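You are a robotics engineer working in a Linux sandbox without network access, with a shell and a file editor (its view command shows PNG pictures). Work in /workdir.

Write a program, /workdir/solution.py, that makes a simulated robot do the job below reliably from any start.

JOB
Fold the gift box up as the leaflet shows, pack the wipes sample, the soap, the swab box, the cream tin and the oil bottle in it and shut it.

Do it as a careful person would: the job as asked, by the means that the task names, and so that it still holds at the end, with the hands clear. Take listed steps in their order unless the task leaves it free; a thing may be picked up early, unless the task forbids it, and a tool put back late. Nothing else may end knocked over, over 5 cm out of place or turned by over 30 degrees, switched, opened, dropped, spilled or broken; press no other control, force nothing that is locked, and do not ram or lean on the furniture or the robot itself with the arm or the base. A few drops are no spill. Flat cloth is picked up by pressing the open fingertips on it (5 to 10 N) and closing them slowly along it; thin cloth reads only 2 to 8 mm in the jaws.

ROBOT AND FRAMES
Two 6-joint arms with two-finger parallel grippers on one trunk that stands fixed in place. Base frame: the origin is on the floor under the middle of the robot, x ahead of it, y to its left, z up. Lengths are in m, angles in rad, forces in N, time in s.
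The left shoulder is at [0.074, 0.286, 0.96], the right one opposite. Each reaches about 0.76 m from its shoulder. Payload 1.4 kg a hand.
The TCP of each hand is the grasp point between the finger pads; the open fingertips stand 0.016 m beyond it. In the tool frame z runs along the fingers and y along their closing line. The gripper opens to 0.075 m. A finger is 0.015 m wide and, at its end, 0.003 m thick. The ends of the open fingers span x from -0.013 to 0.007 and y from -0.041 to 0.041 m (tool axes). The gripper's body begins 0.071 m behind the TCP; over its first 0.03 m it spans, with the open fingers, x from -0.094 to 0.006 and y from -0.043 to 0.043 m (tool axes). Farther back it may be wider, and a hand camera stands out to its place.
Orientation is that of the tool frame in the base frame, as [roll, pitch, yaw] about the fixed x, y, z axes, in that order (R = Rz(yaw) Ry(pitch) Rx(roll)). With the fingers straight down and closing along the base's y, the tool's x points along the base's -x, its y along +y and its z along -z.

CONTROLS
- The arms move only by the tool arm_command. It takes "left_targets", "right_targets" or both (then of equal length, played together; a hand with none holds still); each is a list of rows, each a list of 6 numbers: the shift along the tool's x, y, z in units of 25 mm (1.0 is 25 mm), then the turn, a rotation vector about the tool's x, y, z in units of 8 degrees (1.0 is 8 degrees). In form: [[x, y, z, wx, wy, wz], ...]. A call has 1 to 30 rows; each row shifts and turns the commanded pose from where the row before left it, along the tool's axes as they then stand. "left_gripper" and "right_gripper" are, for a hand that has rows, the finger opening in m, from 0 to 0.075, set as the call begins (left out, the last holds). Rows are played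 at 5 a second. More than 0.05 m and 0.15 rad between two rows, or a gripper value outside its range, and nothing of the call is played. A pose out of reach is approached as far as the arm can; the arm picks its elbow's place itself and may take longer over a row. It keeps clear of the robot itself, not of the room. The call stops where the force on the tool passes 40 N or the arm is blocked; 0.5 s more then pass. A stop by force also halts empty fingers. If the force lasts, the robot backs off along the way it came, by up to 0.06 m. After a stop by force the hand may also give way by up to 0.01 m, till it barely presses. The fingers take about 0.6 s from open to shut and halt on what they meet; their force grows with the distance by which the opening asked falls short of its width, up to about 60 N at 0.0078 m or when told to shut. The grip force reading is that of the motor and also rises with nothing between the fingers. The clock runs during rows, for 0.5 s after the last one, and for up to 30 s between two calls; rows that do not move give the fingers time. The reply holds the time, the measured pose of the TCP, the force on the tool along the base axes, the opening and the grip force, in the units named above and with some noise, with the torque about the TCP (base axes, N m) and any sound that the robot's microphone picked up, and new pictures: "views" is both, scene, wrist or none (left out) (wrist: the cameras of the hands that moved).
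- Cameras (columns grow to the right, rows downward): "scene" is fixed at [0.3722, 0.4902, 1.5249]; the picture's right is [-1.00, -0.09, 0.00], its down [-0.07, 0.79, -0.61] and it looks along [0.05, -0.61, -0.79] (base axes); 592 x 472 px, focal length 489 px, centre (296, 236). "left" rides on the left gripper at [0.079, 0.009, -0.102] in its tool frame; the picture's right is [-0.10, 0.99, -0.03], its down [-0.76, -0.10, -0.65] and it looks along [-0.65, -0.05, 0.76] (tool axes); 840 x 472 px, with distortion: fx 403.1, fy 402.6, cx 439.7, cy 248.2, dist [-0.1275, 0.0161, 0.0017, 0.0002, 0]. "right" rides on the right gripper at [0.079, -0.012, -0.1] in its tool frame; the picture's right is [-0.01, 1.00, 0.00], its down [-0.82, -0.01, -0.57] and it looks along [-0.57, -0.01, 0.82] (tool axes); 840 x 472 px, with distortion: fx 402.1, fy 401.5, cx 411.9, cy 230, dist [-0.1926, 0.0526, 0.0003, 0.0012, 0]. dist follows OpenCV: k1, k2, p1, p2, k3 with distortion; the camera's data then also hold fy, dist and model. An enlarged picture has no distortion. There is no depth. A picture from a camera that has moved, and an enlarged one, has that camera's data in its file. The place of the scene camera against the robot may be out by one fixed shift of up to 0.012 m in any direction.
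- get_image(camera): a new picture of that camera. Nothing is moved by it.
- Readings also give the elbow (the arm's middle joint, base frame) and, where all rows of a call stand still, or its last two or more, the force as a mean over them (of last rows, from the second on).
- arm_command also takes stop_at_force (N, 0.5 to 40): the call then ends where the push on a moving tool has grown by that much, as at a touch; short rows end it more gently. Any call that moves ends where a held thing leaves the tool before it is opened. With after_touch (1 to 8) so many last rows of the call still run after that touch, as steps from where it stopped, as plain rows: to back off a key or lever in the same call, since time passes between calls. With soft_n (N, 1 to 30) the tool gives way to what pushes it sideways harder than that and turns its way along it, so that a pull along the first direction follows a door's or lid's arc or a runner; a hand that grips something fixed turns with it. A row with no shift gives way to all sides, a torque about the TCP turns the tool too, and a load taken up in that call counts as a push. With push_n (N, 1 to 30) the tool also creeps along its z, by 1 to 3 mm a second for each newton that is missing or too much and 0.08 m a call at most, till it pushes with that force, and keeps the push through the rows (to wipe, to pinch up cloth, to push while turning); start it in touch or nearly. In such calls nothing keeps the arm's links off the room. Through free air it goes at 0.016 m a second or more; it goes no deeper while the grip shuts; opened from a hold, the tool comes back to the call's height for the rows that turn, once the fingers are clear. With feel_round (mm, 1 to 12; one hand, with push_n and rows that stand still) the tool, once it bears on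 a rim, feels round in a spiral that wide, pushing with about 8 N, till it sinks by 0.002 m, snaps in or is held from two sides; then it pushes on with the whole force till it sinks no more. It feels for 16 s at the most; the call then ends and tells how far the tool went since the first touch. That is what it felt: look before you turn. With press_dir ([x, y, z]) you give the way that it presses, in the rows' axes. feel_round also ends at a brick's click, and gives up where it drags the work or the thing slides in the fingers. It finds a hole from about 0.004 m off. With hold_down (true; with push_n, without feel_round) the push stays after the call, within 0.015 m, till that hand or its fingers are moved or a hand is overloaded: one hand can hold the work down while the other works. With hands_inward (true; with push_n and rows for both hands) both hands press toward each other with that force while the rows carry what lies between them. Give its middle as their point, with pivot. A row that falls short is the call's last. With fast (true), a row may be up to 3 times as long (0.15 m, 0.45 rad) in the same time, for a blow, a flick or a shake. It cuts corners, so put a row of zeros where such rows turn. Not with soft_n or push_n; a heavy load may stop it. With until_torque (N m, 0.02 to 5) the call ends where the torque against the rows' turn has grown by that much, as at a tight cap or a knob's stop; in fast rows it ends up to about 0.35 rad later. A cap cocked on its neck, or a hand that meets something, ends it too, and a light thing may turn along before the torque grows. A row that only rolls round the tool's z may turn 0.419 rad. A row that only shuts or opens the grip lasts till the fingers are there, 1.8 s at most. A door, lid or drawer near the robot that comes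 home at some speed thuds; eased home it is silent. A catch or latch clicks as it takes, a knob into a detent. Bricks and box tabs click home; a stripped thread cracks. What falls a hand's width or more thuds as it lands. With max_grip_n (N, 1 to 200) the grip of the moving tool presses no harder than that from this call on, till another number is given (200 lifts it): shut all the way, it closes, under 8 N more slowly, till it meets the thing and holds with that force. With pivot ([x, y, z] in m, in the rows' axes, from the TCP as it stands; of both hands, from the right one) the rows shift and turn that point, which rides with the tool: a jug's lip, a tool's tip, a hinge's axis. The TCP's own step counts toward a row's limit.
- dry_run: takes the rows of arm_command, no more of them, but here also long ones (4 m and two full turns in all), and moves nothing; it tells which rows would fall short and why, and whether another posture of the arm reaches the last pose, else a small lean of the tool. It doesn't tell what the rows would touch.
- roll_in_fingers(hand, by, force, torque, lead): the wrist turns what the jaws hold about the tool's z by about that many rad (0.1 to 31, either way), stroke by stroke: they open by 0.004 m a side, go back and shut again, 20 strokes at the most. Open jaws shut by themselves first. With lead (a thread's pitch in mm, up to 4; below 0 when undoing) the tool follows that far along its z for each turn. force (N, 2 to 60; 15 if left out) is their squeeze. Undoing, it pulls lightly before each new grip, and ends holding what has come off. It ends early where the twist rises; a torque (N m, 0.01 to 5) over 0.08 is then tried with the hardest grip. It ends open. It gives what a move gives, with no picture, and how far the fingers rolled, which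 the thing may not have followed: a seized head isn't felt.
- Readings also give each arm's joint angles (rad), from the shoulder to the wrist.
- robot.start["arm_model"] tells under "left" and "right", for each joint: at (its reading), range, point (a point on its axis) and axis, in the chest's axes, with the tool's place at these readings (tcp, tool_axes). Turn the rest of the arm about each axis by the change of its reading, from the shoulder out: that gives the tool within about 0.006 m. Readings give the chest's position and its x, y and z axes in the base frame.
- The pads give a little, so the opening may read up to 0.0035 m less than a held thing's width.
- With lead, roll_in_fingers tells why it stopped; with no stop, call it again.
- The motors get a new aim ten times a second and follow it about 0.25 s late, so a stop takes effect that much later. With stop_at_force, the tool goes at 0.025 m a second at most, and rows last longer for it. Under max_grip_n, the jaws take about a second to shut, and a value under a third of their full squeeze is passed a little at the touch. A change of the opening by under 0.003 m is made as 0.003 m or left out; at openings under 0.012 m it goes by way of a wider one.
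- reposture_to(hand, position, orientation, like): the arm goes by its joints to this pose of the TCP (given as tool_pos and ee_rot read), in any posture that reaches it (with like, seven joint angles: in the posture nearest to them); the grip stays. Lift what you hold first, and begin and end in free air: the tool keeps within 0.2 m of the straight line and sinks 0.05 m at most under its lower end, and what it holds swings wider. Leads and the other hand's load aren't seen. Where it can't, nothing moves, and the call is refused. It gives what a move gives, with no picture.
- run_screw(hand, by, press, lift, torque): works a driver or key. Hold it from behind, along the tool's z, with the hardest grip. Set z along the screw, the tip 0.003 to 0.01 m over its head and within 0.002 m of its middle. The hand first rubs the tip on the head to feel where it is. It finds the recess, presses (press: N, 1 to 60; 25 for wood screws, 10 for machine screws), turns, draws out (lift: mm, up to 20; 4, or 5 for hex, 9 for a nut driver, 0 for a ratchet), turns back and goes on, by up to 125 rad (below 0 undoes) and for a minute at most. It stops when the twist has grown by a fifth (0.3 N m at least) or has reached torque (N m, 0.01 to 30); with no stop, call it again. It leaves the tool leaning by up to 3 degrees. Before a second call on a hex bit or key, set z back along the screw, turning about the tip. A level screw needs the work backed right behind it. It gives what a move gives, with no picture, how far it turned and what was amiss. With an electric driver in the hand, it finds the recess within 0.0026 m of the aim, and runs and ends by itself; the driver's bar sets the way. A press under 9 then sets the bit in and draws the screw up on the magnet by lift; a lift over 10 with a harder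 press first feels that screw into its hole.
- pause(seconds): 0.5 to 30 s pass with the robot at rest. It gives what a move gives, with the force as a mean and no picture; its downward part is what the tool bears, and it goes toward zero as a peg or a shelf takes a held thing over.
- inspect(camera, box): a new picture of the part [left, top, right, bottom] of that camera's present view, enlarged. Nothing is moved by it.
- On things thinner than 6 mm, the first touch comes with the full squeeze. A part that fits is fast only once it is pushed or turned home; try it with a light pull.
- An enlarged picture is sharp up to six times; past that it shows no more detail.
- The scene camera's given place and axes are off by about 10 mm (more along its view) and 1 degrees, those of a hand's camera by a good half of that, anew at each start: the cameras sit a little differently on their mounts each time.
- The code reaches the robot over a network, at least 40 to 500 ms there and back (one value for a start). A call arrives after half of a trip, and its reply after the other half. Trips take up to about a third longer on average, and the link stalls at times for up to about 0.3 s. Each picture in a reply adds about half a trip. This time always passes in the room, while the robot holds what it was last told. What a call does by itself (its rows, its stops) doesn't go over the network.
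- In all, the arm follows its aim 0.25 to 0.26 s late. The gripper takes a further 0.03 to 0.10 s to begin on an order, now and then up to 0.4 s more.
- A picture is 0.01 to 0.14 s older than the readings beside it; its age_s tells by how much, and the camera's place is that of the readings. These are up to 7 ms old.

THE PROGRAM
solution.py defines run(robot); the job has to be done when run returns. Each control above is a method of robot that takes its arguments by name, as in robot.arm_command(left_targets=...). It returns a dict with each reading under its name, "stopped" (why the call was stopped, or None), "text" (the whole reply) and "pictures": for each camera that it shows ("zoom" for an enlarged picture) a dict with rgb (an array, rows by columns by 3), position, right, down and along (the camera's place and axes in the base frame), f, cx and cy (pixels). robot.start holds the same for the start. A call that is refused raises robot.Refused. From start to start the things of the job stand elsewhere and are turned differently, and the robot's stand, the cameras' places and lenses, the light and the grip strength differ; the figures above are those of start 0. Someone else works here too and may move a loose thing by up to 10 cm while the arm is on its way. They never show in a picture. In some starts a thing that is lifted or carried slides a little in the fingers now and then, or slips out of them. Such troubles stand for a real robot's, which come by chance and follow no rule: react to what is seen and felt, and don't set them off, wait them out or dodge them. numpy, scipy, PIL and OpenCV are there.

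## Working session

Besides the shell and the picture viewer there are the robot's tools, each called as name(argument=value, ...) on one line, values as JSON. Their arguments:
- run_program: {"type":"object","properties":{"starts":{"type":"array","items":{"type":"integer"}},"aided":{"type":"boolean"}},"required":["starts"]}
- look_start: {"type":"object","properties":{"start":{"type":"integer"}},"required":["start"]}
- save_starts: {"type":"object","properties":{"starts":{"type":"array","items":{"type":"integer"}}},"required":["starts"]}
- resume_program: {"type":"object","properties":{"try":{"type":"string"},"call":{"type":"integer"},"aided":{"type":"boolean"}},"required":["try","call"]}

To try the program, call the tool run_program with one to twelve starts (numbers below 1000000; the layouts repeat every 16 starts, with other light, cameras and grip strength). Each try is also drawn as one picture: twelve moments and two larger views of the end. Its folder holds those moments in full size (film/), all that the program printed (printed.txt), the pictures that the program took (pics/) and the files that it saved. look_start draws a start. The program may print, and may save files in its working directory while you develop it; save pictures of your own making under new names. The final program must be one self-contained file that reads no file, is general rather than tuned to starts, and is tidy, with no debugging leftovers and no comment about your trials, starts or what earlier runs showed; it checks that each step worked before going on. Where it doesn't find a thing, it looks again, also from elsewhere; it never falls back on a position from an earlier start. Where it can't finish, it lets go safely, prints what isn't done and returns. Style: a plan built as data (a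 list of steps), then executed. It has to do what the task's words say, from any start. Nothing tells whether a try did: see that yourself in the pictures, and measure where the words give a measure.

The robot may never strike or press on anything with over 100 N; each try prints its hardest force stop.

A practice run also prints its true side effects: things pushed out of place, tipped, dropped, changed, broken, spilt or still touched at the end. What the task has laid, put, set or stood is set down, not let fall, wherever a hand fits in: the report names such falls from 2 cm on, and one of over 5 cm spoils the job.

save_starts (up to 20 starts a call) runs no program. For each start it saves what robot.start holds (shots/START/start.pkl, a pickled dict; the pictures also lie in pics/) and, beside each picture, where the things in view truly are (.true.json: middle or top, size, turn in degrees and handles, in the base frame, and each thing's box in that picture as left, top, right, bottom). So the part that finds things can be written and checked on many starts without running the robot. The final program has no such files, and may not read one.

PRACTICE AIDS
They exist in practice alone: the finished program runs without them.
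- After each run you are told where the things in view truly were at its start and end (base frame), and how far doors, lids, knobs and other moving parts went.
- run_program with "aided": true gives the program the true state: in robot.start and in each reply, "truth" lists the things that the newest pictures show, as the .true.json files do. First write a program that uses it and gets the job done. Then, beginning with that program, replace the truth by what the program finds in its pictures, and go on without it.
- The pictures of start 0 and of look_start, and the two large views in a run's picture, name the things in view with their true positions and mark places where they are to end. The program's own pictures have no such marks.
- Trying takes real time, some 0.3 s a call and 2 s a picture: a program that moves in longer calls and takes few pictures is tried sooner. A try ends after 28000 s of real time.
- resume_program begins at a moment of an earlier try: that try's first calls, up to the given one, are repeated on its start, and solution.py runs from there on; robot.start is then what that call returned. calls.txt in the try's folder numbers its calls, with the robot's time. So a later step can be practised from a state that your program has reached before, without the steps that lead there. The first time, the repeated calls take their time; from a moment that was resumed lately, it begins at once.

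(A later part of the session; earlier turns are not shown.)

```bash
cd /workdir && cat src/h_plan.py dev/harness.py dev/full.py
```

```text
# ---------------------------------------------------------------- finding a way

class NoRoom(Mishap):
    """No place of the box allows a step."""


@dataclass
class Ways:
    """The ways to do a knack: moves from `work` and, if there are any, one of the `holds` by the other hand.

    The knack moves the panel `moved` with all that hangs on it; the panels in `rests` need the table under them.
    """
    work: list
    holds: list = ()
    moved: str = None
    rests: tuple = ()
    turns: str = 'whh'

    def woven(self, work, hold):
        """The moves of both hands in one list; the first `turns` go to the work, the hold or both."""
        work, hold = iter(work), iter(hold)
        first = [replace(next(work), together=next(hold)) if who == 'b' else next(work if who == 'w' else hold) for who in self.turns]
        return [*first, *work, *hold]


def variants(knack, *choices):
    return [knack(*choice) for choice in product(*choices)]


def sampled(moves):
    """Keys that stand for the moves, and the hand's hull at each."""
    keys, hulls, opening = [], [], 75
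    for move in filter(lambda move: not move.till_click, moves):
        opening = np.mean(move.holds) if move.holds else opening if move.opening is None else move.opening
        for key in move.keys:
            hull = carry(key.pose, hand_points(opening))
            if not keys or key is move.keys[-1] and np.any(key.force) or norm(hull - hulls[-1]).max() > (
                    12 if key is move.keys[-1] else 50):
                keys.append(key)
                hulls.append(hull)
    return keys, np.array(hulls)


def hull_of(moves):
    return sampled(moves)[1].reshape(-1, 3)


HAND_BLOCKS = np.array([[[0, -44, 150], [43, 50, 63]], [[0, 55, 124], [18, 46, 17]], [[0, -32, 74], [30, 38, 13]]])


def clears_box(moves, points):
    """Whether the body of the hand stays off the table and off these points of the box."""
    keys, hulls = sampled(moves)
    local = carry(inv(np.array([key.pose for key in keys])), points)
    touched = (np.abs(local[:, :, None] - HAND_BLOCKS[:, 0]) < HAND_BLOCKS[:, 1] + 5).all(-1).any()
    return not touched and hulls[:, hand_points(0)[:, 2] > 60, 2].min() > 8


def clears_walls(moves):
    """Whether the fingers stay within the walls of the box."""
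    points = hull_of(moves)
    return (np.abs(points[points[:, 2] < 54, :2] - [0, 3]) < [116, 61]).all()


def cheapest_ways(usable, turning, toll):
    """Costs of sliding the box from the first place of a grid to each, and the node before each on the way.

    `usable` tells for each grip at which places it works, and `turning` whether it can turn the box;
    the nodes of an added last layer are the box let go.
    """
    nodes = np.arange(usable.size + toll.size).reshape(-1, *toll.shape)
    gripped, free = nodes[:-1][usable], np.broadcast_to(nodes[-1], usable.shape)[usable]
    links = [(free, gripped, np.where(turning, 300., 500.)[gripped // toll.size]), (gripped, free, np.ones(len(free)))]
    for step in product((-1, 0, 1), repeat=3):
        both = usable & np.roll(usable, step, (1, 2, 3)) & (turning | (step[2] == 0))[:, None, None, None]
        links.append((np.roll(nodes[:-1], step, (1, 2, 3))[both], nodes[:-1][both],
                      np.broadcast_to(toll, both.shape)[both] + 20 * norm(step)))
    starts, ends, costs = (np.concatenate(column) for column in zip(*links))
    graph = csr_matrix((costs, (starts, ends)), (nodes.size, nodes.size))
    totals, before = dijkstra(graph, indices=usable.size, return_predecessors=True)
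    return totals[usable.size:], before


class Planner(Watcher):
    """Picks the way to do a knack, and first shifts the box or the gifts where there is no room for any."""

    def __init__(self, robot):
        super().__init__(robot)
        self.pinned = set()

    def fixed_relief(self):
        return Relief(self.table, np.maximum(self.fixed, self.gift_heights(self.pinned & self.gifts.keys())))

    def margins(self, moves, frames, relief):
        """For the moves made in each of the frames: the leeway, roughly in degrees, and the arm's balls."""
        hand, (keys, hulls) = moves[0].hand, sampled(moves)
        joints = self.arms[hand].joints(frames[:, None] @ np.array([key.pose for key in keys]))
        pressed = np.reshape([key.pose[:3, 3] for key in keys if key.force[2] < -5], (-1, 3))
        footing = self.support[cells_of(carry(frames, pressed))].min(1, initial=999)
        margin, balls = np.minimum(joint_room(joints).min(1), footing / 3) - 3, np.zeros(joints.shape[:2] + (len(BALL_RADII), 3))
        live = margin > 0
        if live.any():
            turns = np.swapaxes(frames[live, :3, :3], 1, 2)
            aims = strained(hand, joints[live], [key.force for key in keys] @ turns, [key.moment for key in keys] @ turns)
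            balls[live] = arm_balls(hand, joints[live])
            margin[live] = np.min([
                margin[live], joint_room(aims).min(1), trunk_room(balls[live]).min(1) / 2 - 5,
                trunk_room(arm_balls(hand, aims)).min(1) / 2 - 5,
                relief.gap(carry(frames[live], hulls.reshape(-1, 3))).min(1) / 2 - 2,
                relief.gap(balls[live][:, :, OF_FOREARM]).min((1, 2)) / 2 - 25], 0)
        return margin, balls

    def best_ways(self, ways, frames, relief):
        """For each frame, the greatest leeway and the moves that have it."""
        still = box_points(self.angles, [name for name in PANELS if not hangs_on(name, ways.moved)])
        holds = [(hold, *self.margins(hold, frames, relief)) for hold in ways.holds if clears_box(hold, still)]
        found = [(np.full(len(frames), -1.), None)]
        for moves in filter(lambda moves: clears_box(moves, still), ways.work):
            margin, balls = self.margins(moves, frames, relief)
            if not ways.holds:
                found.append((margin, moves))
            for hold, its_margin, its_balls in holds:
                both = np.minimum(margin, its_margin)
                live = both > 0
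                if hold[0].hand != moves[0].hand and live.any():
                    for key in range(its_balls.shape[1]):
                        both[live] = np.minimum(both[live], arms_apart(balls[live], its_balls[live, key:key + 1]).min(1))
                        live = both > 0
                    found.append((both, ways.woven(moves, hold)))
        margins = np.array([margin for margin, _ in found])
        feet = [(0, 0), PANELS[ways.moved or 'floor'].hinge, *(corner * .7 for name in ways.rests for corner in PANELS[name].outline)]
        footing = self.support[cells_of(carry(frames, np.pad(feet, ((0, 0), (0, 1)))))].min(1)
        return np.minimum(margins.max(0), footing / 2), [found[i][1] for i in margins.argmax(0)]

    def grips(self):
        """Knacks that take hold of the box and slide it along a way."""
        walls = [name for name in ('left side', 'right side') if self.angles[name] > 52]
        if self.angles['inner wall'] > 75:
            walls.append('front wall')
        grips = [partial(slide_box, self.angles, *choice) for choice in product(walls, HANDS, SPINS, (0, -20, 20))]
        spots = () if len(walls) > 2 else (-30, 50, 150) if self.angles['front wall'] < 10 else (50, 150)
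        return grips + [partial(drag_blank, *choice) for choice in product(HANDS, spots, ALL_SPINS)]

    def slide_for(self, leeway, relief):
        """Moves that slide the box to or toward a place where there is leeway, and its poses on the way."""
        steps = [np.fft.fftfreq(count, 1 / count) * step for count, step in ((27, 20), (41, 20), (36, 10))]
        places = self.place + np.stack(np.meshgrid(*steps, indexing='ij'), -1)
        free = (np.abs(places[..., :2] - [370, 140]) < [170, 310]).all(-1) | (norm(places - self.place) < 30)
        frames, points = self.on_table(places), box_points(self.angles)
        few, to_gifts = points[::4], distance_to(self.gift_heights(self.loose_gifts()) > 0)

        def room_at(some):
            placed, footing = carry(some, few), self.support[cells_of(carry(some, [points.mean(0), [0, 0, 0]]))]
            return np.min([relief.gap(placed).min(1) - 15, np.where(few[:, 2] > 70, placed[..., 0] - 205, 99).min(1), footing.min(1) - 50], 0)

        room, toll = in_batches(room_at, frames[free]), np.zeros(free.shape)
        toll[free] = 120 * in_batches(lambda some: to_gifts[cells_of(carry(some, few))].min(1) < 15, frames[free]) - 5 * np.minimum(room, 0)
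        free[free] = room >= min(0, room[0] - 3)
        grips = [grip for grip in self.grips() if clears_box(grip([at()]), points)]
        usable = np.zeros((len(grips), *free.shape), bool)
        for i, grip in enumerate(grips):
            usable[i][free] = in_batches(lambda some: self.margins(grip([at()]), some, relief)[0], frames[free]) > 2
        costs, before = cheapest_ways(usable, np.array([grip.func is slide_box for grip in grips]), toll)
        frames, order = frames.reshape(-1, 4, 4), np.argsort(costs)[1:np.isfinite(costs).sum()]
        node, best = None, np.inf
        for first in range(0, len(order), 250):
            some = order[first:first + 250]
            if costs[some[0]] > best:
                break
            margin = leeway(frames[some])
            rating = np.where(margin > 1.5, costs[some] + 50 * np.maximum(7 - margin, 0), np.inf)
            if rating.min() < best:
                node, best = usable.size + some[rating.argmin()], rating.min()
        if node is None:
            raise NoRoom('there is no room for it')
        path = [node]
        while before[path[0]] != usable.size:
            path.insert(0, before[path[0]])
        leg = np.array(path[:np.argmax(np.array(path) >= usable.size)])
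        way = frames[leg % free.size]
        return grips[leg[0] // free.size](list(inv(self.box) @ way)), way

    def grasps(self, name, relief=None):
        """The hand, spin and tilt of each way to take a gift, the best first."""
        gift, relief, frame = GIFTS[name], relief or self.relief(but=name), self.on_table(self.gifts[name])
        grasps = product(HANDS, range(0, 360, 30 if gift.round else 180), (0, -12, 12, -24, 24, -36, 36))
        rated = [(self.margins(take(gift, *grasp), frame[None], relief)[0][0], grasp) for grasp in grasps]
        return [grasp for margin, grasp in sorted(rated, key=lambda way: abs(way[1][2]) / 4 - min(way[0], 8)) if margin > 0]

    def gifts_near(self, points):
        return [name for name in self.loose_gifts()
                if name not in self.pinned and GIFTS[name].gap(carry(inv(self.on_table(self.gifts[name])), points)).min() < 9]

    def carry_gift(self, name, grasp, moves, frame, place):
        """Takes a gift after a last look at it, and sets it down at its new place by these moves."""
        gift, hand, former = GIFTS[name], grasp[0], self.gifts[name]
        self.perform(take(gift, *grasp)[:1], self.on_table(former))
        self.confirm(name, hand)
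        source, turned = self.gifts[name], wrap(2 * (self.gifts[name][2] - former[2])) / 2 * (not gift.round)
        if norm(source[:2] - former[:2]) > 15 or abs(turned) > 20:
            raise Mishap(f'the {name} has been moved')
        source[2] = former[2] + turned
        try:
            self.perform(take(gift, *grasp)[1:], self.on_table(source))
            self.perform(moves, frame)
        except Mishap:
            if abs(self.driver.opening(hand) - gift.size[1] + 3) < 7:
                self.perform(put(gift, *grasp), self.on_table(source))
            raise
        self.gifts[name] = place

    def put_aside(self, name, keep_off, outward=1):
        """Moves a gift away from these points; one that cannot be moved counts as fixed for the rest of the step."""
        gift, relief = GIFTS[name], self.relief(but=name)
        places = self.chance.uniform([200, -600, -180], [620, 600, 180], (6000, 3))
        places = places[(self.support[cells_of(places)] > 50) & (distance_to(marked(keep_off))[cells_of(places)] > 65)]
        frames = self.on_table(places)
        clear = relief.gap(carry(frames, np.r_[along_edges(gift.outline, 20, 1)[0], [[0, 0, 0]]])).min(1)
        merit = outward * norm(places[:, :2] - [370, 120]) - .5 * norm(places[:, :2] - self.gifts[name][:2]) + 4 * np.minimum(clear, 30)
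        for grasp in self.grasps(name):
            good = (self.margins(put(gift, *grasp), frames, relief)[0] > 5) & (clear > 12)
            if good.any():
                place = places[good][merit[good].argmax()]
                return self.carry_gift(name, grasp, put(gift, *grasp), self.on_table(place), place)
        self.pinned.add(name)

    def make_room(self, moves, way):
        """Puts aside the gifts that these moves or the box on its way would meet, and tells whether there were any."""
        swept = np.r_[carry(self.box, hull_of(moves)), carry(way, box_points(self.angles)).reshape(-1, 3)]
        near = self.gifts_near(swept)
        for name in sorted(near, key=lambda name: -len(self.grasps(name))):
            self.put_aside(name, swept[swept[:, 2] < self.table + 60])
        return bool(near)

    def shift_box(self, leeway, relief):
        moves, way = self.slide_for(leeway, relief)
        pinned = len(self.pinned)
        self.make_room(moves, way)
        if len(self.pinned) == pinned:
            self.work_on_box(moves)
            self.move_box(place_of(way[-1]))

    def prepare(self, make_ways):
        """The moves of a way that works, once all has been shifted for it."""
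        for _ in range(15):
            ways, relief = make_ways(self.angles), self.fixed_relief()
            (margin,), (moves,) = self.best_ways(ways, self.box[None], relief)
            if margin <= 0:
                self.shift_box(lambda frames: self.best_ways(ways, frames, relief)[0], relief)
            elif not self.make_room(moves, self.box):
                return moves
            self.look()
        raise Mishap('the box does not come to a good place')

    def uncover(self, name):
        """The ways to take a gift, once the box or the other gifts no longer keep the hands from it."""
        for _ in range(4):
            grasps, relief = self.grasps(name), self.fixed_relief()
            if grasps:
                return grasps
            for grasp in self.grasps(name, relief)[:1]:
                hull = carry(self.on_table(self.gifts[name]), hull_of(take(GIFTS[name], *grasp)))
                near = set(self.gifts_near(hull)) - {name}
                for other in near:
                    self.put_aside(other, hull)
                if not near:
                    gaps = distance_to(marked(hull))
                    self.shift_box(lambda frames: gaps[cells_of(carry(frames, box_points(self.angles)))].min(1) / 2 - 12, relief)
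                    self.look()
        raise Mishap(f'the {name} cannot be got at')

    def work_on_box(self, moves, leaves=()):
        """Makes the moves, unless a look on arrival shows that the box has been moved."""
        self.make_way(moves, self.box)
        self.do(moves[0], self.box)
        self.confirm_box(moves[0].hand)
        try:
            for move in moves[1:]:
                self.do(move, self.box)
        finally:
            self.expected = dict(leaves)

    def pack(self, name):
        x, y, yaw = GIFTS[name].slot
        slot = at(x, y, 2 * HALF_BOARD) @ rz(yaw)
        pairs = []

        def ways(_):
            firsts = {(hand, tilt): spin for hand, spin, tilt in reversed(self.uncover(name))}
            pairs[:] = [((hand, spin, tilt), put(GIFTS[name], hand, turned, tilt, slot)) for (hand, tilt), spin in firsts.items() for turned in SPINS]
            return Ways([moves for _, moves in pairs if clears_walls(moves)])

        if name not in self.gifts:
            self.search(name)
        if self.in_box(name):
            return
        try:
            moves = self.prepare(ways)
        except NoRoom:
            self.put_aside(name, carry(self.box, box_points(self.angles)), outward=-1)
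            moves = self.prepare(ways)
        self.carry_gift(name, next(grasp for grasp, its in pairs if its is moves), moves, self.box, place_of(self.box @ slot))

    def attempt(self, step):
        self.pinned, self.driver.clicks = set(), 0
        try:
            step.do(self)
        except Mishap as mishap:
            print(f'  trouble: {mishap}')
            self.let_go()
        self.look()
import sys,pickle,glob,time,os
sys.path.insert(0,'/workdir/dev')
import sol
from sol import *
np.set_printoptions(precision=1,suppress=True,linewidth=170)
TRUE={n:'gift box '+{'flap':'lid flap','left wing':'left lid wing','right wing':'right lid wing'}.get(n,n) for n in FLAT}
SH={n:''.join(w[0] for w in n.split()) if ' ' in n else n for n in FLAT}
def P(*a):
    with open('out.txt','a') as f: print(*a,file=f)
def load(run):
    out=[]
    with open(glob.glob(f"/workdir/runs/{run if '_' in run else run+'*'}/log.pkl")[0],'rb') as f:
        while True:
            try: out.append(pickle.load(f))
            except EOFError: return out
def tr(d):
    s=' '.join(f"{SH[k]}={d[v]['now']:.0f}" for k,v in TRUE.items() if v in d and abs(d[v]['now'])>1.5); b=d.get('gift box')
    return (f"box {np.round(np.array(b['centre'])*1000).astype(int)} {b['yaw']:.0f} "+(f"tilt {b['tilt']} " if b['tilt'] else '') if b else '')+s
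class Tap:
    def __init__(s,robot,n=0):
        s.r=robot; s.start=robot.start; s.Refused=robot.Refused; s.n=n; s.truth={}; s.note('start',{},robot.start)
    def note(s,name,kw,r):
        if 'heard' in r: P('  heard',r['heard'])
        for t in r.get('truth') or []: s.truth[t['name']]=dict(t,_n=s.n)
        with open('log.pkl','ab') as f: pickle.dump(dict(n=s.n,name=name,kw=kw,r=dict(r,pictures={k:dict(p,rgb=cv2.imencode('.jpg',np.uint8(p['rgb']))[1]) for k,p in (r.get('pictures') or {}).items()})),f)
    def __getattr__(s,name):
        if name.startswith('__'): raise AttributeError(name)
        def f(**kw):
            r=getattr(s.r,name)(**kw); s.n+=1; s.note(name,kw,r); return r
        return f
def save(w,tag='',quiet=False):
    t=w.driver.robot; w.driver.robot=None; w.driver.reply=dict(w.driver.reply)
    pickle.dump((w.__dict__,t.truth),open(f'ck{t.n}.pkl','wb')); w.driver.robot=t
    if not quiet: P('ck',t.n,tag,'t',w.driver.reply['clock'])
def ck(run,n=None,cls=None):
    f=sorted(glob.glob(f"/workdir/runs/{run if '_' in run else run+'*'}/ck{n or '*'}.pkl"),key=os.path.getmtime)[0]
    w=object.__new__(cls or Worker); w.__dict__,w.truth0=pickle.load(open(f,'rb')); return w
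def restore(robot,run,n,cls=None):
    w=ck(run,n,cls); w.driver.robot=Tap(robot,n); w.driver.robot.truth={**w.truth0,**({} if hasattr(type(robot),'mock') else w.driver.robot.truth)}; return w

def true_place(T):
    b=T['gift box']; c=np.array(b['centre'])*1000; yaw=b['yaw']
    v=[]
    for k in ('front wall','back wall','left side','right side'):
        t=T.get(TRUE[k])
        if t and t.get('_n')==b.get('_n'):
            d=np.array(t['pivot'])*1000-c; h=PANELS[k].hinge; v.append((wrap(atan2(d[1],d[0])-atan2(h[1],h[0])-yaw),norm(np.array(h))**2))
    if v: yaw+=np.clip(sum(a*b for a,b in v)/(sum(b for a,b in v)+80**2),-.5,.5)
    return at(c[0],c[1],0)@rz(yaw)

def _get(v): return dict(v.__dict__,rgb=cv2.imencode('.png',v.rgb,[cv2.IMWRITE_PNG_COMPRESSION,1])[1])
def _set(v,d): v.__dict__.update(d); v.rgb=v.rgb if v.rgb.ndim==3 else cv2.imdecode(v.rgb,1)
View.__getstate__,View.__setstate__=_get,_set
def short(A,B={}): return ' '.join(f'{SH[k]}={v:.0f}' for k,v in A.items() if abs(v-B.get(k,0))>2.5)
def I(v): return str(np.round(v).astype(int).tolist()).replace(' ','')
class Dev(Planner):
    """aided: the box comes from the truth. lines: S step, T trouble, rest indented"""
    aided=True; shots=(); i=0
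    def true_state(s):
        T=s.driver.robot.truth
        if not hasattr(s,'fix'): s.fix=at(*s.place[:2])@rz(s.place[2])@inv(true_place(T))
        return place_of(s.fix@true_place(T)),{k:T[v]['now'] if v in T else 0 for k,v in TRUE.items()}
    def zoom(s,pts=None):
        v=s.scene0; u=v.project(carry(s.box,box_points(s.angles) if pts is None else pts)); lo,hi=u.min(0)-14,u.max(0)+14
        with suppress(s.driver.robot.Refused): s.driver.robot.inspect(camera='scene',box=[int(max(0,lo[0])),int(max(0,lo[1])),int(min(v.rgb.shape[1],hi[0])),int(min(v.rgb.shape[0],hi[1]))])
    def survey(s):
        s.scene0=View(s.driver.robot.start['pictures']['scene']); super().survey()
        P('S survey',I(s.place),round(s.table,1),len(s.sightings),len(s.gifts))
        if s.driver.robot.truth: s.true_state()
        save(s); s.views=s.sightings=[]
    def look(s): s.n0=s.driver.robot.n; super().look()
    def track(s,views):
        T=s.driver.robot.truth; rec=dict(n=s.driver.robot.n,views=views,table=s.table,place=s.place,angles=dict(s.angles),expected=dict(s.expected),gifts=dict(s.gifts)); ok=True
        if not s.aided: ok=super().track(views); rec['found']=s.place,dict(s.angles)
        if T:
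            for k in range(3):
                miss=[n for n in FLAT if T.get(TRUE[n],{}).get('_n',-1)<rec['n']-2]
                if miss: s.zoom(box_points(s.angles,[miss[-k%len(miss)]]))
            p,A=rec['true']=s.true_state(); rec['stale']=miss; rec['tilt']=T['gift box']['tilt']
            if s.aided: s.move_box(p); s.angles=A; s.expected={}
            else: P('  err',np.round(s.place-p,1),short({k:s.angles[k]-A[k] for k in A}),'' if ok else 'UNSURE')
        with open('looks.pkl','ab') as f: pickle.dump(rec,f)
        return ok
    def confirm_box(s,hand):
        if not s.aided: return super().confirm_box(hand)
        v=s.picture(hand); p,A=s.true_state()
        with open('hovers.pkl','ab') as f: pickle.dump(dict(n=s.driver.robot.n,views=[v],table=s.table,place=s.place,angles=dict(s.angles),expected={},true=(p,A)),f)
        if norm(p[:2]-s.place[:2])>6: raise Mishap('the box has been moved')
    def confirm(s,name,hand):
        try: super().confirm(name,hand)
        finally:
            t=s.driver.robot.truth.get(name)
            if t: P('  gift',name,I(s.gifts.get(name,[0])),'true',I(place_of(s.fix@at(*np.array(t['centre'][:2])*1000)@rz(t['yaw']))),t['tilt'],t['foot_top_z'])
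    def say(s,hand,tag='',key=None):
        d=s.driver; r=d.reply; H=inv(s.box)@s.arms[hand].true_pose(d.read(hand)); F=-s.box[:3,:3].T@r.get(hand+'_mean force',r[hand+'_ft_force'])
        e=f"d{I(H[:3,3]-key.pose[:3,3])} {norm(to_vector(inv(H)@key.pose)[3:]):.0f}deg"; T=d.robot.truth; ch=[]
        if T:
            now={k:T[v]['now'] for k,v in TRUE.items() if v in T}; last=getattr(s,'_last',{}); b=T['gift box']; now['box']=(*np.round(np.array(b['centre'])*1000).astype(int).tolist(),int(b['yaw']),b['tilt'])
            ch=[k for k in now if k not in last or np.abs(np.subtract(now[k],last[k])).max()>1.1]; s._last={**last,**{k:now[k] for k in ch}}
        P(' ',d.robot.n,tag,hand[0],e,'F'+I(F),f"o{d.opening(hand):.1f} g{r[hand+'_grip_force']:.0f}",*[f"{SH[k]}={now[k]:.0f}" if k!='box' else I(now[k]) for k in ch if last])
    def do(s,m,frame):
        s.i+=1
        try: super().do(m,frame)
        finally:
            for p in (m,m.together):
                if p and not m.arrive: s.say(p.hand,s.i,p.keys[-1].placed(inv(s.box)@frame))
        if s.i in s.shots: s.zoom()
    def make_way(s,moves,frame):
        s.i=-1; k=moves[1 if len(moves)>1 and moves[1].hand==moves[0].hand else 0].keys[-1]
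        P('  way',moves[0].hand,I(k.pose[:3,3]),'z',I(k.pose[:3,2]*10),'y',I(k.pose[:3,1]*10),'q',I(s.arms[moves[0].hand].joints(frame@k.pose))); super().make_way(moves,frame)
    def slide_for(s,*a):
        t=time.time(); m,way=super().slide_for(*a); P('M slide',m[0].hand,I(s.place),'->',I(place_of(way[-1])),f'{time.time()-t:.0f}s'); return m,way
    def put_aside(s,name,k,**kw):
        a=s.gifts[name]; super().put_aside(name,k,**kw); P('M aside',name,I(a),I(s.gifts[name]))
    def attempt(s,step):
        A=dict(s.angles); n=s.driver.robot.n; super().attempt(step); save(s,quiet=True)
        P(f"S {n}-{s.driver.robot.n} {SH.get(step.part,step.part)} {step.what.split()[0]} {I(s.place)} {short(s.angles,A)}{'' if step.done(s) else ' FAILED'}")
def _print(*a):
    if a[0].startswith('  '): P('T',*a)
sol.print=_print
def resume(robot,run,n,cls=Dev):
    w=restore(robot,run,n,cls); w._last={}; w.views=w.sightings=[]; return w
def plan_of(w):
    if not hasattr(w,'sides'): w.sides=HANDS[::-1] if cos(w.place[2])>0 else HANDS
    return make_plan(*w.sides)
def go(w,first=0,last=None):
    t=time.time(); left=execute(w,plan_of(w)[first:last]); w.park(); P('S end',left[:1],'clock',w.driver.reply['clock'],'real',round(time.time()-t),'cpu',round(time.process_time()),'MB',__import__('resource').getrusage(0).ru_maxrss//1000)
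SP=(0,180)
import sys; sys.path.insert(0,'/workdir/dev')
from harness import *
def run(robot):
    w=Dev(Tap(robot)); w.survey(); go(w)
```

```bash
cd /workdir && cat src/d_view.py src/e_room.py src/eg_gifts.py
```

```text
# ---------------------------------------------------------------- pictures

def sample(image, pixels, outside=np.nan):
    flat = np.nan_to_num(pixels, nan=-9).reshape(-1, pixels.shape[-2], 2).astype(np.float32)
    values = cv2.remap(image, flat, None, cv2.INTER_LINEAR, borderValue=(outside,) * 3)
    return values.reshape(pixels.shape[:-1] + image.shape[2:])


class View:
    """A picture with its camera. `given` is the pose that came with it, `pose` the corrected one."""

    def __init__(self, picture, hand=None, read=None, opening=75, other_arm=None):
        self.hand, self.read, self.opening, self.other_arm = hand, read, opening, other_arm
        self.rgb = np.asarray(picture['rgb'], np.uint8)
        self.given = at(*np.multiply(picture['position'], 1000))
        axes = np.array([picture['right'], picture['down'], picture['along']]).T
        self.given[:3, :3] = Rotation.from_matrix(axes).as_matrix()
        self.pose = self.given
        self.focal = np.array([picture['f'], picture.get('fy', picture['f'])])
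        self.centre = np.array([picture['cx'], picture['cy']]) - .5
        self.distortion = np.array(picture.get('dist', np.zeros(5)), float)

    def project(self, points, pose=None):
        """Pixels of the points; NaN for those that the lens does not cover."""
        pose = self.pose if pose is None else pose
        local = (points - pose[:3, 3]) @ pose[:3, :3]
        depth = np.where(local[..., 2] > norm(local[..., :2]) / 1.7, local[..., 2], np.nan)
        x, y = local[..., 0] / depth, local[..., 1] / depth
        k1, k2, p1, p2, k3 = self.distortion
        r2 = x * x + y * y
        gain = 1 + r2 * (k1 + r2 * (k2 + r2 * k3))
        bent = [x * gain + 2 * p1 * x * y + p2 * (r2 + 2 * x * x), y * gain + p1 * (r2 + 2 * y * y) + 2 * p2 * x * y]
        return np.stack(bent, -1) * self.focal + self.centre

    def log_colours(self, blur=.8):
        return np.log(cv2.GaussianBlur(self.rgb.astype(np.float32), (0, 0), blur) + 25)

    def pinkness(self):
        return self.log_colours() @ np.float32([1, -2, 1])

    def brightness(self):
        return self.log_colours().mean(2)


# The table is mapped in square cells.
CELL = 5
MAP_CORNER = np.array([-50, -650])
MAP_XY = MAP_CORNER + CELL * np.stack(np.meshgrid(np.arange(200), np.arange(290), indexing='ij'), -1)


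def disc(radius):
    return cv2.getStructuringElement(cv2.MORPH_ELLIPSE, (2 * round(radius) + 1,) * 2)


def cells_of(points):
    cells = np.clip(np.rint((points[..., :2] - MAP_CORNER) / CELL).astype(int), 0, np.array(MAP_XY.shape[:2]) - 1)
    return cells[..., 0], cells[..., 1]


def from_above(view, image, height, grid=MAP_XY):
    """The image as it falls on a grid's cells at that height."""
    return sample(image, view.project(np.dstack([grid, np.full(grid.shape[:2], height)])))


def edges_of(image, faint):
    """For each cell, a complex number: near 1 in size on an edge that is more than faint, at twice the angle of its normal."""
    squares = np.nan_to_num(np.atleast_3d((np.gradient(image, axis=0) + 1j * np.gradient(image, axis=1)) ** 2).sum(2))
    return squares / (np.abs(squares) + faint ** 2)


def best_match(votes, edges, grid, outline, yaws, rim):
    """The x, y and yaw at which an outline follows the edges, with high votes inside and low ones round it, and how well."""
    cell = grid[1, 0, 0] - grid[0, 0, 0]
    half, best = int((norm(outline).max() + rim) / cell) + 2, (np.zeros(3), 0)
    for yaw in yaws:
        corners = np.rint(8 * (outline @ rz(yaw)[:2, :2].T / cell + half)).astype(np.int32)
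        inside = cv2.blur(cv2.fillPoly(np.zeros((2 * half + 1,) * 2, np.float32), [corners[:, ::-1]], 1, shift=3), (3, 3))
        around, border = cv2.dilate(inside, disc(rim / cell)) - inside, edges_of(inside, .3)
        border /= np.abs(border).sum()
        match = sum(cv2.filter2D(np.float32(image), -1, np.float32(stencil), borderType=cv2.BORDER_CONSTANT) for image, stencil in (
            (votes / 4, inside / inside.sum() - around / around.sum()), (edges.real / 2, border.real), (edges.imag / 2, border.imag)))
        if match.max() > best[1]:
            best = np.r_[grid.reshape(-1, 2)[match.argmax()], yaw].astype(float), match.max()
    return best


def find_blank(view, height):
    """Rough x, y and yaw of the flat blank, and how well it matches."""
    pink, bright = (from_above(view, image, height) for image in (view.pinkness(), view.brightness()))
    lit = bright > np.nanpercentile(bright, 80) - .55
    if lit.sum() < 500:
        return np.zeros(3), 0
    middle = (np.percentile(pink[lit], 15) + np.percentile(pink[lit], 97)) / 2
    votes = np.where(lit, np.clip((pink - middle) / .1, -1, 1), 0)
    return best_match(2 * votes, 0 * votes, MAP_XY, BLANK, range(-180, 180, 3), 20)


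def camera_on_blank(view, guess):
    """The camera's pose in the frame of the flat blank and its covariance, or None if it is unclear."""
    points, normals = along_edges(BLANK, 5, 2)
    points[:, 2] = 2 * HALF_BOARD
    pink, bright, pose = view.pinkness(), view.brightness(), guess
    for reach in (40, 30, 20, 12, 8, 5, 4):
        pixels = view.project(points, pose)
        way = view.project(points + np.cross([0, 0, 1], normals), pose) - pixels
        out = np.c_[-way[:, 1], way[:, 0]] / norm(way)[:, None]
        steps = np.arange(-reach - 3, reach + 3.1, .25)
        values = sample(pink, pixels[:, None] + out[:, None] * steps[:, None])
        drop = np.nan_to_num(sum(values[:, 12 - k:len(steps) - 12 - k] - values[:, 12 + k:len(steps) - 12 + k]
                                 for k in (3, 6, 9)) / 3)
        edge = pixels + out * steps[12 + drop.argmax(1), None]
        good = (drop.max(1) > .1) & (sample(bright, edge + out * 12) > sample(bright, edge - out * 4) - .55)
        if good.sum() < 50:
            return None

        def misfit(change):
            found = np.nan_to_num(view.project(points[good], pose @ from_vector(change)) - edge[good])
            return np.r_[(found * out[good]).sum(1), change * .03]

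        fit = least_squares(misfit, np.zeros(6), loss='cauchy', f_scale=reach / 6, max_nfev=15)
        pose = pose @ from_vector(fit.x)
    if np.median(np.abs(fit.fun)) > .7:
        return None
    return pose, inv(fit.jac.T @ fit.jac) * 1.5 ** 2


OPEN_TIPS = np.array([[-38.7, 6, 0], [38.7, 6, 0]])


def find_fingertips(views):
    """The pixels of the two open fingertips in these pictures of one hand camera; NaN where unclear."""
    tips = np.full((2, 2), np.nan)
    for i, (u, v) in enumerate(np.rint(np.nan_to_num(views[0].project(OPEN_TIPS, inv(views[0].read) @ views[0].given)))):
        patches = [cv2.getRectSubPix(view.rgb, (120, 100), (u - .5, v + 9.5)).mean(2) for view in views]
        patch = cv2.GaussianBlur(np.median([patch / patch.mean() for patch in patches], 0), (0, 0), .7)
        level, _ = cv2.threshold(np.uint8(patch / patch.max() * 255), 0, 1, cv2.THRESH_OTSU)
        _, labels = cv2.connectedComponents(np.uint8(patch / patch.max() * 255 <= level))
        if labels[-1].any():
            rows, columns = np.nonzero(labels == np.bincount(labels[-1][labels[-1] > 0]).argmax())
            top = rows < rows.min() + 4
            if rows.min() > 2 and 12 < top.sum() < 50:
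                tips[i] = u - 60 + columns[top].mean(), v - 40 + rows.min() - .5
    return tips


def calibrate(arms, sightings, place, height):
    """Fits the arms' errors, the blank's place and the table's height to (view, pose, covariance)s."""
    play = np.diag([.8, .8, .8, .15, .15, .15]) ** 2
    stacks, tips = {}, {}
    for hand in HANDS:
        own = [(view.read, view.given, inv(pose), inv(np.linalg.cholesky(covariance + play)))
               for view, pose, covariance in sightings if view.hand == hand]
        if own:
            stacks[hand] = [np.array(column) for column in zip(*own)]
            views = [view for view, _, _ in sightings if view.hand == hand]
            tips[hand] = views[0], find_fingertips(views)

    def misfit(values):
        blank = at(*(place[:2] + values[36:38]), height + values[39]) @ rz(place[2] + values[38])
        parts = [values[36:] / 30]
        for hand, errors in zip(HANDS, values[:36].reshape(2, 18)):
            arms[hand].errors = errors * Arm.ERROR_SPREAD
            parts.append(errors)
            if hand in stacks:
                read, given, seen, weight = stacks[hand]
                off = to_vector(seen @ inv(blank) @ arms[hand].true_camera(read, given))
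                parts.append((weight @ off[..., None]).ravel())
                view, pixels = tips[hand]
                camera = inv(view.read) @ view.given @ from_vector(arms[hand].errors[12:])
                parts.append(np.nan_to_num(view.project(OPEN_TIPS, camera) - pixels).ravel())
        return np.concatenate(parts)

    values = least_squares(misfit, np.zeros(40), loss='soft_l1', f_scale=2, max_nfev=25).x
    misfit(values)
    return place + values[36:39], height + values[39]
# ---------------------------------------------------------------- the room

FINGER_HEIGHTS, FINGER_THICKNESS = [0, 12, 25, 42, 68], [2.5, 3.7, 5, 10, 22]
TALLEST = 320


def finger_width(height):
    return 12 + .91 * height


def hand_points(opening):
    """Points on the hull of the hand."""
    fingers = [(side * min(43, opening / 2 + thickness), 6 - share * finger_width(z), z)
               for z, thickness in zip(FINGER_HEIGHTS, FINGER_THICKNESS) for side in (-1, 1) for share in (0, .5, 1)]
    return np.array([*fingers, *product((-43, 0, 43), (-94, -44, 6), (87, 125)),
                     *product((-30, 30), (-74, -14), (165, 215)), *product((-18, 18), (65, 100), (108, 140))])


def grown(image, margin):
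    return cv2.dilate(image.astype(np.float32), disc(margin / CELL))


def stamp(image, points, value):
    corners = np.rint((points[:, :2] - MAP_CORNER)[:, ::-1] / CELL).astype(np.int32)
    return cv2.fillPoly(image, [corners], float(value))


def empty_map():
    return np.zeros(MAP_XY.shape[:2], np.float32)


def marked(points):
    mask = empty_map() > 0
    mask[cells_of(points)] = True
    return mask


def distance_to(mask):
    return np.minimum(cv2.distanceTransform(np.uint8(~mask), cv2.DIST_L2, 3), 99) * CELL


class Relief:
    """Tells how far points are from the things that stand on the table."""

    def __init__(self, table, heights):
        beside = np.array([distance_to(heights > z) for z in range(0, 400, 10)]) ** 2
        squares = np.minimum(beside, 80 ** 2)
        for layers in range(1, 9):
            np.minimum(squares[layers:], beside[:-layers] + (10 * layers - 10) ** 2, out=squares[layers:])
        self.table, self.gaps = table, np.sqrt(squares)

    def gap(self, points):
        layer = np.clip((points[..., 2] - self.table) // 10, 0, len(self.gaps) - 1).astype(int)
        return self.gaps[(layer, *cells_of(points))]


def in_sight(view, hand_poses, points):
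    """Which of the points the hand camera of this view would show, clear of the open fingers."""
    local = carry(inv(hand_poses), points)
    camera = inv(view.read) @ view.given
    return sample(unmasked(view), view.project(local, camera), 0) > .5


def unmasked(view):
    """An image that is 0 where a hand camera sees its own fingers."""
    mask = np.ones(view.rgb.shape[:2], np.float32)
    for side in (-1, 1):
        finger = np.array([(side * (view.opening / 2 + x), y, z) for z, thickness in ((-5, 3), (42, 10), (68, 22), (85, 24))
                           for x in (-5, thickness + 5) for y in (10, 2 - finger_width(z))])
        pixels = view.project(finger, inv(view.read) @ view.given)
        cv2.fillConvexPoly(mask, cv2.convexHull(pixels[~np.isnan(pixels[:, 0])].astype(np.int32)), 0)
    return mask


def tints(view, blur=.8):
    """An image of red less green, green less blue and brightness; NaN on the camera's own fingers."""
    image = view.log_colours(blur) @ np.float32([[1, 0, 1 / 3], [-1, 1, 1 / 3], [0, -1, 1 / 3]])
    image[unmasked(view) == 0] = np.nan
    return image


def behind_trunk(camera, points):
    """Which of the points the robot's trunk hides from a camera at this place."""
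    hidden = np.zeros(points.shape[:-1], bool)
    for height in (825, 890):
        cross = points + (camera - points) * ((height - points[..., 2:]) / (camera[2] - points[..., 2:]))
        hidden |= (cross[..., 0] < 180) & (np.abs(cross[..., 1]) < 390) & (camera[2] > height)
    return hidden


def shadowed(camera, points, balls):
    """Which of the points an arm hides from a camera at this place."""
    rays = (points - camera) / norm(points - camera)[:, None]
    along = (balls - camera) @ rays.T
    aside = np.sqrt(np.maximum(norm(balls - camera)[..., None] ** 2 - along ** 2, 0))
    return ((aside < BALL_RADII[:, None] + 15) & (along > 0) & (along < norm(points - camera))).any(-2)


def behind_robot(view, points):
    return behind_trunk(view.pose[:3, 3], points) | shadowed(view.pose[:3, 3], points, view.other_arm)


def shrunk(mask, margin):
    return grown(~mask, margin) == 0


def cast_down(view, points, table):
    """Where the view shows these points against the table."""
    eye = view.pose[:3, 3]
    return eye + (points - eye) * (eye[2] - table) / (eye[2] - points[..., 2:])


BLIND, BARE, DARK, TAKEN = range(4)


def table_votes(view, table, known, bodies):
    """What the view shows on each cell; it is BARE with the colour of the known cells, or behind one of the bodies."""
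    seen = from_above(view, tints(view, 1.5), table)
    shown = ~np.isnan(seen[..., 0])
    shown[shown] = ~behind_robot(view, np.c_[MAP_XY[shown], np.full(shown.sum(), table)])
    if (shown & known).sum() < 150:
        return empty_map() + BLIND
    seen -= np.median(seen[shown & known], 0)
    covered = empty_map()
    for points in bodies:
        stamp(covered, cv2.convexHull(np.float32(cast_down(view, points, table)[:, :2]))[:, 0], 1)
    alike = (norm(seen[..., :2]) < .06) & (seen[..., 2] < .22)
    return np.select([~shown, grown(covered, 10) > 0, seen[..., 2] < -.45, alike], [BLIND, BARE, DARK, BARE], TAKEN)


def table_top(edges, gains, middle):
    """The cells behind the table's front edge and within its right end, drawn along the edges and round the most gain."""
    best = -np.inf, None
    for yaw in np.arange(-45, 45, .5):
        depth, run = np.moveaxis(np.clip((MAP_XY - middle) @ rz(yaw)[:2, :2] // CELL + 200, 0, 399).astype(int), -1, 0)
        facing, gain = (np.bincount((400 * depth + run).ravel(), values.ravel(), 400 ** 2).reshape(400, 400)[260::-1, 300::-1]
                        for values in (edges.real * cos(2 * yaw) + edges.imag * sin(2 * yaw), gains))
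        sums = (facing.cumsum(1) - facing.cumsum(0) + gain.cumsum(0).cumsum(1) / 150)[72:, 130:]
        if sums.max() > best[0]:
            front, end = np.subtract([188, 170], np.unravel_index(sums.argmax(), sums.shape))
            best = sums.max(), (depth > front) & (run > end)
    return best[1]


def leaning_board(cells):
    """The heights over these cells of a board that leans back from their longest straight front edge."""
    depths = MAP_XY[cells] @ rz(np.arange(-45, 46, 3))[:, :2, 0].T
    depths -= np.percentile(depths, 1, 0)
    return np.clip(45 + 2.5 * depths[:, (depths < 15).sum(0).argmax()], 45, TALLEST)


def map_room(views, table, blank, bodies):
    """How far each cell lies within the table, and how tall things other than the bodies stand on it."""
    votes = np.array([table_votes(view, table, grown(blank, 45) > grown(blank, 15), bodies) for view in views])
    looks, covered = (votes != BLIND).sum(0), grown(blank, 10) > 0
    bare = grown(shrunk((votes == BARE).sum(0) > .4 * looks, 5), 5) > 0
    in_shade = ((votes == DARK).sum(0) > .3 * looks) & (MAP_XY[..., 0] < 280)
    edges = sum(edges_of(from_above(view, view.log_colours(1.5), table), .05) * shrunk(vote != BLIND, 10)
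                for view, vote in zip(views, votes)) * ~covered / (looks + 1)
    top = table_top(edges, np.select([covered | (looks == 0), bare, in_shade], [0, 1, -.4], -1.5), MAP_XY[covered].mean(0))
    support = distance_to(~top) - distance_to(top)
    things = grown(shrunk((support > 20) & ~bare & ~covered & ~in_shade & (looks > 0), 5), 5) > 0
    heights = things * np.minimum(support + 10, TALLEST)
    for height in (200, 140, 100, 60, 35):
        seen_through = empty_map()
        for view, vote in zip(views, votes):
            if view.pose[2, 3] > table + height + 30:
                ground = cast_down(view, np.dstack([MAP_XY, empty_map() + table + height]), table)
                seen_through += (bare & (vote == BARE))[cells_of(ground)]
        heights[(heights > height) & (seen_through > 0)] = height
    count, labels, stats, _ = cv2.connectedComponentsWithStats(np.uint8(things))
    for label in range(1, count):
        if stats[label, cv2.CC_STAT_AREA] * CELL ** 2 > 12000 and MAP_XY[labels == label, 0].mean() > 480:
            large = np.maximum.accumulate(labels == label, 0)
            leaflet = large & (MAP_XY[..., 1] < MAP_XY[covered, 1].mean() + 80)
            heights[large] = TALLEST
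            if leaflet.sum() * CELL ** 2 > 30000:
                heights[leaflet] = leaning_board(leaflet)
    heights[(looks == 0) & (MAP_XY[..., 0] > 260) & top & ~covered] = 170
    return support, heights
# ---------------------------------------------------------------- the gifts

@dataclass
class Gift:
    """`slot` is its x, y and yaw in the box, `brim` the height of its outline, `tint` its colour or None for white."""
    size: tuple
    brim: float
    slot: tuple
    tint: tuple
    outline: np.ndarray = None

    def __post_init__(self):
        if self.outline is None:
            self.outline = mirrored([(1, -1), (1, 1)]) * self.size[:2] / 2

    @property
    def points(self):
        return np.array([(x, y, z) for z in (0, self.size[2]) for x, y in self.outline])

    @property
    def round(self):
        return self.size[0] == self.size[1]

    def gap(self, points):
        """How far these points, given in its own frame, are from it."""
        return norm(np.maximum(np.abs(points) - np.multiply(self.size, [.5, .5, 1]), 0))


GIFTS = {
    'wipes sample': Gift((72, 52, 22), 14, (-77, 3, 90), (-.05, .39)),
    'soap': Gift((60, 40, 20), 19, (-11, -23, 0), (.055, .38)),
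    'swab box': Gift((70, 34, 18), 17, (-4, 30, 0), (-.2, -.15)),
    'cream tin': Gift((48, 48, 18), 18, (72, 27, 90), None, rz(np.arange(0, 360, 20))[:, :2, 0] * 22),
    'oil bottle': Gift((76, 34, 18), 14, (66, -25, 0), (.29, .34), mirrored([(17, -38), (17, 22), (8, 24), (8, 38)])[::-1, ::-1]),
}
TABLE_TINT = np.float32([.05, .1, 0])


def gift_votes(gift, seen, cell):
    """For the tints on a grid: up to 1 where they look like the gift, down to -1 where they do not."""
    tint, light = np.nan_to_num(seen[..., :2]), np.nan_to_num(seen[..., 2], nan=9)
    surroundings = cv2.morphologyEx(light, cv2.MORPH_OPEN, np.ones((int(30 / cell) * 2 + 1,) * 2))
    votes = white = np.clip(np.minimum((.11 - norm(tint)) / .04, (light - surroundings - .14) / .08), -1, 1)
    if gift.tint:
        along, across = np.moveaxis(tint @ rz(atan2(*gift.tint[::-1]))[:2, :2], -1, 0)
        votes = np.clip(np.minimum((along / norm(gift.tint) - .5) / .2, 1.1) - (across / .1) ** 2, -1, 1)
        votes = np.where(cv2.dilate(np.uint8(votes > .5), disc(16 / cell)), np.maximum(votes, white), votes)
    votes = cv2.morphologyEx(np.where(light < 9, votes, -1), cv2.MORPH_CLOSE, disc(5 / cell))
    return np.where(light < 9, votes, np.nan)


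def spot_gift(gift, images, table, grid, yaws, hidden, taken):
    """The place on the grid where the (view, tints) best show the gift, and how well they do."""
    points, cell = np.dstack([grid, np.full(grid.shape[:2], table + 12)]), grid[1, 0, 0] - grid[0, 0, 0]
    votes, edges, weights = 0, 0, .03
    for view, image in images:
        foot, top = (from_above(view, image, table + z, grid) for z in (4, gift.brim))
        vote = np.min([gift_votes(gift, seen, cell) for seen in ([foot, top] if gift.tint else [top])], 0)
        shown = ~np.isnan(vote)
        shown[shown] = ~hidden(view, points[shown])
        distance = norm(points - view.pose[:3, 3])
        weight = shown * ((view.pose[2, 3] - table) / distance) ** 3 * np.minimum(view.focal[0] / distance, 1.5)
        votes, edges, weights = votes + np.nan_to_num(vote) * weight, edges + edges_of(top, .045) * weight, weights + weight
    free = ~taken[cells_of(grid)]
    return best_match(np.where(free, votes / weights, -1), free * edges / weights, grid, gift.outline, [0] if gift.round else yaws, 8)


def grid_round(place, reach, cell):
    steps = np.arange(-reach, reach + 1, cell)
    return place[:2] + np.stack(np.meshgrid(steps, steps, indexing='ij'), -1)
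```

```bash
cd /workdir && cat dev/build dev/showmap.py dev/mock.py dev/data.py dev/step dev/calls.py; df -h /workdir | tail -1; du -sh runs
```

```text
#!/bin/bash
cd /workdir; python - <<'P'
import glob
open('dev/sol.py','w').write('\n\n'.join(open(f).read() for f in sorted(glob.glob('src/*.py'))))
P
import sys; sys.path.insert(0,'/workdir/dev')
from harness import *
def draw(w,T=None):
    im=np.zeros(w.fixed.shape+(3,),np.uint8); im[w.support>0]=(90,110,90)
    h=w.fixed; m=h>0; im[m]=cv2.applyColorMap(np.uint8(np.clip(h/TALLEST,0,1)*255),cv2.COLORMAP_JET)[m]
    im[w.blank_cells()>0]=(200,170,230); im[w.gift_heights(w.gifts)>0]=(0,200,0)
    im=cv2.resize(im,None,fx=2,fy=2,interpolation=cv2.INTER_NEAREST)
    for n,t in (T or {}).items():
        if 'gift' not in n and 'centre' in t:
            c=(np.array(t['centre'][:2])*1000-MAP_CORNER)/CELL*2; cv2.circle(im,(int(c[1]),int(c[0])),3,(255,255,255),-1)
    return np.ascontiguousarray(im[::-1,::-1][20:360,:540])
if __name__=='__main__':
    ims=[]
    for r in sys.argv[1:]:
        w=ck(r,cls=Planner)
        if not hasattr(w,'gifts'):
            w.expected={}
            for v in w.views+list(w.lenses.values()): v.opening=75; v.cast=np.zeros(3,np.float32); v.other_arm=arm_balls(OTHER[v.hand],PARKED[OTHER[v.hand]])
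        t=time.time(); w.map_table(); print(r,len(w.gifts),time.time()-t)
        im=draw(w,w.truth0); cv2.putText(im,r,(5,15),0,.5,(255,255,255)); ims.append(im)
    while len(ims)%3: ims.append(ims[0]*0)
    cv2.imwrite('/tmp/map.png',np.vstack([np.hstack(ims[i:i+3]) for i in range(0,len(ims),3)]))
"""planning only: python mock.py RUN[@call] ..."""
import sys; sys.path.insert(0,'/workdir/dev')
from harness import *
import harness
OUT=[]; sol.print=lambda t:OUT.append(t) if t.startswith('  ') else None
class Dry(Planner):
    def do(s,m,frame):
        for p in (m,m.together):
            if p: s.driver.commanded[p.hand]=s.rows_of(p,frame)[-1]
    def travel(s,hand,goal,*a,**k): s.driver.commanded[hand]=hand_pose(hand,goal)
    def look(s):
        if len(s.expected)==2 and all('ear' in k for k in s.expected):
            h=min(HANDS,key=lambda h:s.driver.commanded[h][2,3]); y=(inv(s.box)@s.driver.commanded[h])[1,3]; s.expected={k:17 for k in s.expected if ('back' in k)==(y>0)}
        s.angles.update(s.expected); s.expected={}; s.park(); s.move_box(s.place+s.chance.normal(0,[5,5,2]))
    def confirm(s,*a): pass
    def confirm_box(s,*a): pass
    def let_go(s): raise SystemError
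    def slide_for(s,*a):
        try: m,way=super().slide_for(*a)
        except Mishap as e:
            L=e.__traceback__.tb_next.tb_frame.f_locals; pl=L['places'].reshape(-1,3); fr=L['free'].ravel(); o=L['order']; idx=np.nonzero(fr)[0][::3]; good=idx[in_batches(a[0],L['frames'][idx])>1.5]
            rg=lambda p:f'{len(p)}'+(I(p.min(0))+I(p.max(0)) if len(p) else '')
            OUT.append(f" at{I(s.place)} free {fr.sum()} start grips {L['usable'].reshape(len(L['usable']),-1)[:,0]*1} reach {rg(pl[o])} good {rg(pl[good])}"); raise
        OUT.append('>'+I(place_of(way[-1]))); return m,way
    def put_aside(s,name,k,**kw): super().put_aside(name,k,**kw); OUT.append('aside')
    def attempt(s,step): OUT.append('|'+SH.get(step.part,step.part[:5])); super().attempt(step)
def fresh(r,cls):
    w=ck(*r.split('@'),cls=cls)
    if not hasattr(w,'gifts'):
        w.expected={}; w.pinned=set()
        for v in w.views+list(w.lenses.values()): v.opening=75; v.cast=np.zeros(3,np.float32); v.other_arm=arm_balls(OTHER[v.hand],PARKED[OTHER[v.hand]])
        w.map_table()
    return w
if __name__=='__main__':
  for r in sys.argv[1:]:
    w=fresh(r,Dry); w.park(); OUT[:]=[r,I(w.place)]; t=time.time()
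    try: OUT.append(str(execute(w,plan_of(w))))
    except SystemError: pass
    print(''.join(OUT),f'{time.time()-t:.0f}s',__import__('resource').getrusage(0).ru_maxrss//1000,flush=True)
import sys; sys.path.insert(0,'/workdir/dev')
from harness import *
def frames(run,cls=Dev):
    """yields (n, worker set to the truth, view, name of previous call) for each wrist picture"""
    w=ck(run,cls=cls); T={}; w.driver.robot=type('R',(),dict(truth=T)); w.views=w.sightings=[]; last=None
    for e in load(run):
        r=e['r']
        for t in r.get('truth') or []: T[t['name']]=dict(t,_n=e['n'])
        if 'left_tool_pos' in r: last=r
        if e['name']=='get_image' and e['kw']['camera'] in HANDS:
            h=e['kw']['camera']; p=r['pictures'][h]
            def view(h=h,p=p,last=last): return w.corrected(View(dict(p,rgb=cv2.imdecode(p['rgb'],1)),h,read_pose(last,h),last[h+'_opening']*1000,arm_balls(OTHER[h],joints_for(OTHER[h],read_pose(last,OTHER[h])))))
            w.place,w.angles=w.true_state(); w.T=T
            w.gifts={k:place_of(w.fix@at(*np.array(T[k]['centre'][:2])*1000)@rz(T[k]['yaw'])) for k in GIFTS if k in T}
            yield e['n'],w,view
#!/usr/bin/env python
"""step RUNGLOB REGEX [nlines] [max per run] [line regex]: the log before each matching S line"""
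import sys,glob,re
n=int(sys.argv[3]) if len(sys.argv)>3 else 99; mx=int(sys.argv[4]) if len(sys.argv)>4 else 99
for f in sorted(glob.glob(f'/workdir/runs/{sys.argv[1]}/out.txt')):
    buf=[]; k=0
    for l in open(f):
        buf.append(re.sub(' +',' ',l.rstrip()))
        if l[0]=='S':
            if re.search(sys.argv[2],l) and k<mx: print(f.split('/')[3],*[b for b in buf[-n:] if len(sys.argv)<6 or re.search(sys.argv[5],b)],sep='\n'); k+=1
            buf=[]
import sys; sys.path.insert(0,'/workdir/dev')
from harness import *
run,a,b=sys.argv[1],int(sys.argv[2]),int(sys.argv[3]); w=ck(run,None,Dev); T=dict(w.truth0); names=sys.argv[4].split(',')
for e in load(run):
    for t in e['r'].get('truth') or []: T[t['name']]=dict(t,_n=e['n'])
    if a<=e['n']<=b and e['name']=='arm_command':
        h='left' if 'left_targets' in e['kw'] else 'right'; r=e['r']; B=at(z=w.table)@w.fix@true_place(T); H=inv(B)@w.arms[h].true_pose(read_pose(r,h)); o=r[h+'_opening']*500
        print(e['n'],h[0],*map(I,carry(H,[[-o,0,0],[o,0,0]])),'F'+I(-B[:3,:3].T@r[h+'_ft_force']),f"g{r[h+'_grip_force']:.0f}",*[f"{SH[k]}={T[v]['now']}"+'?'*(T[v]['_n']<e['n']) for k,v in TRUE.items() if SH[k] in names],T['gift box']['tilt'])
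/dev/vda        252G  7.7G   74G  10% /
5.4G	runs
```

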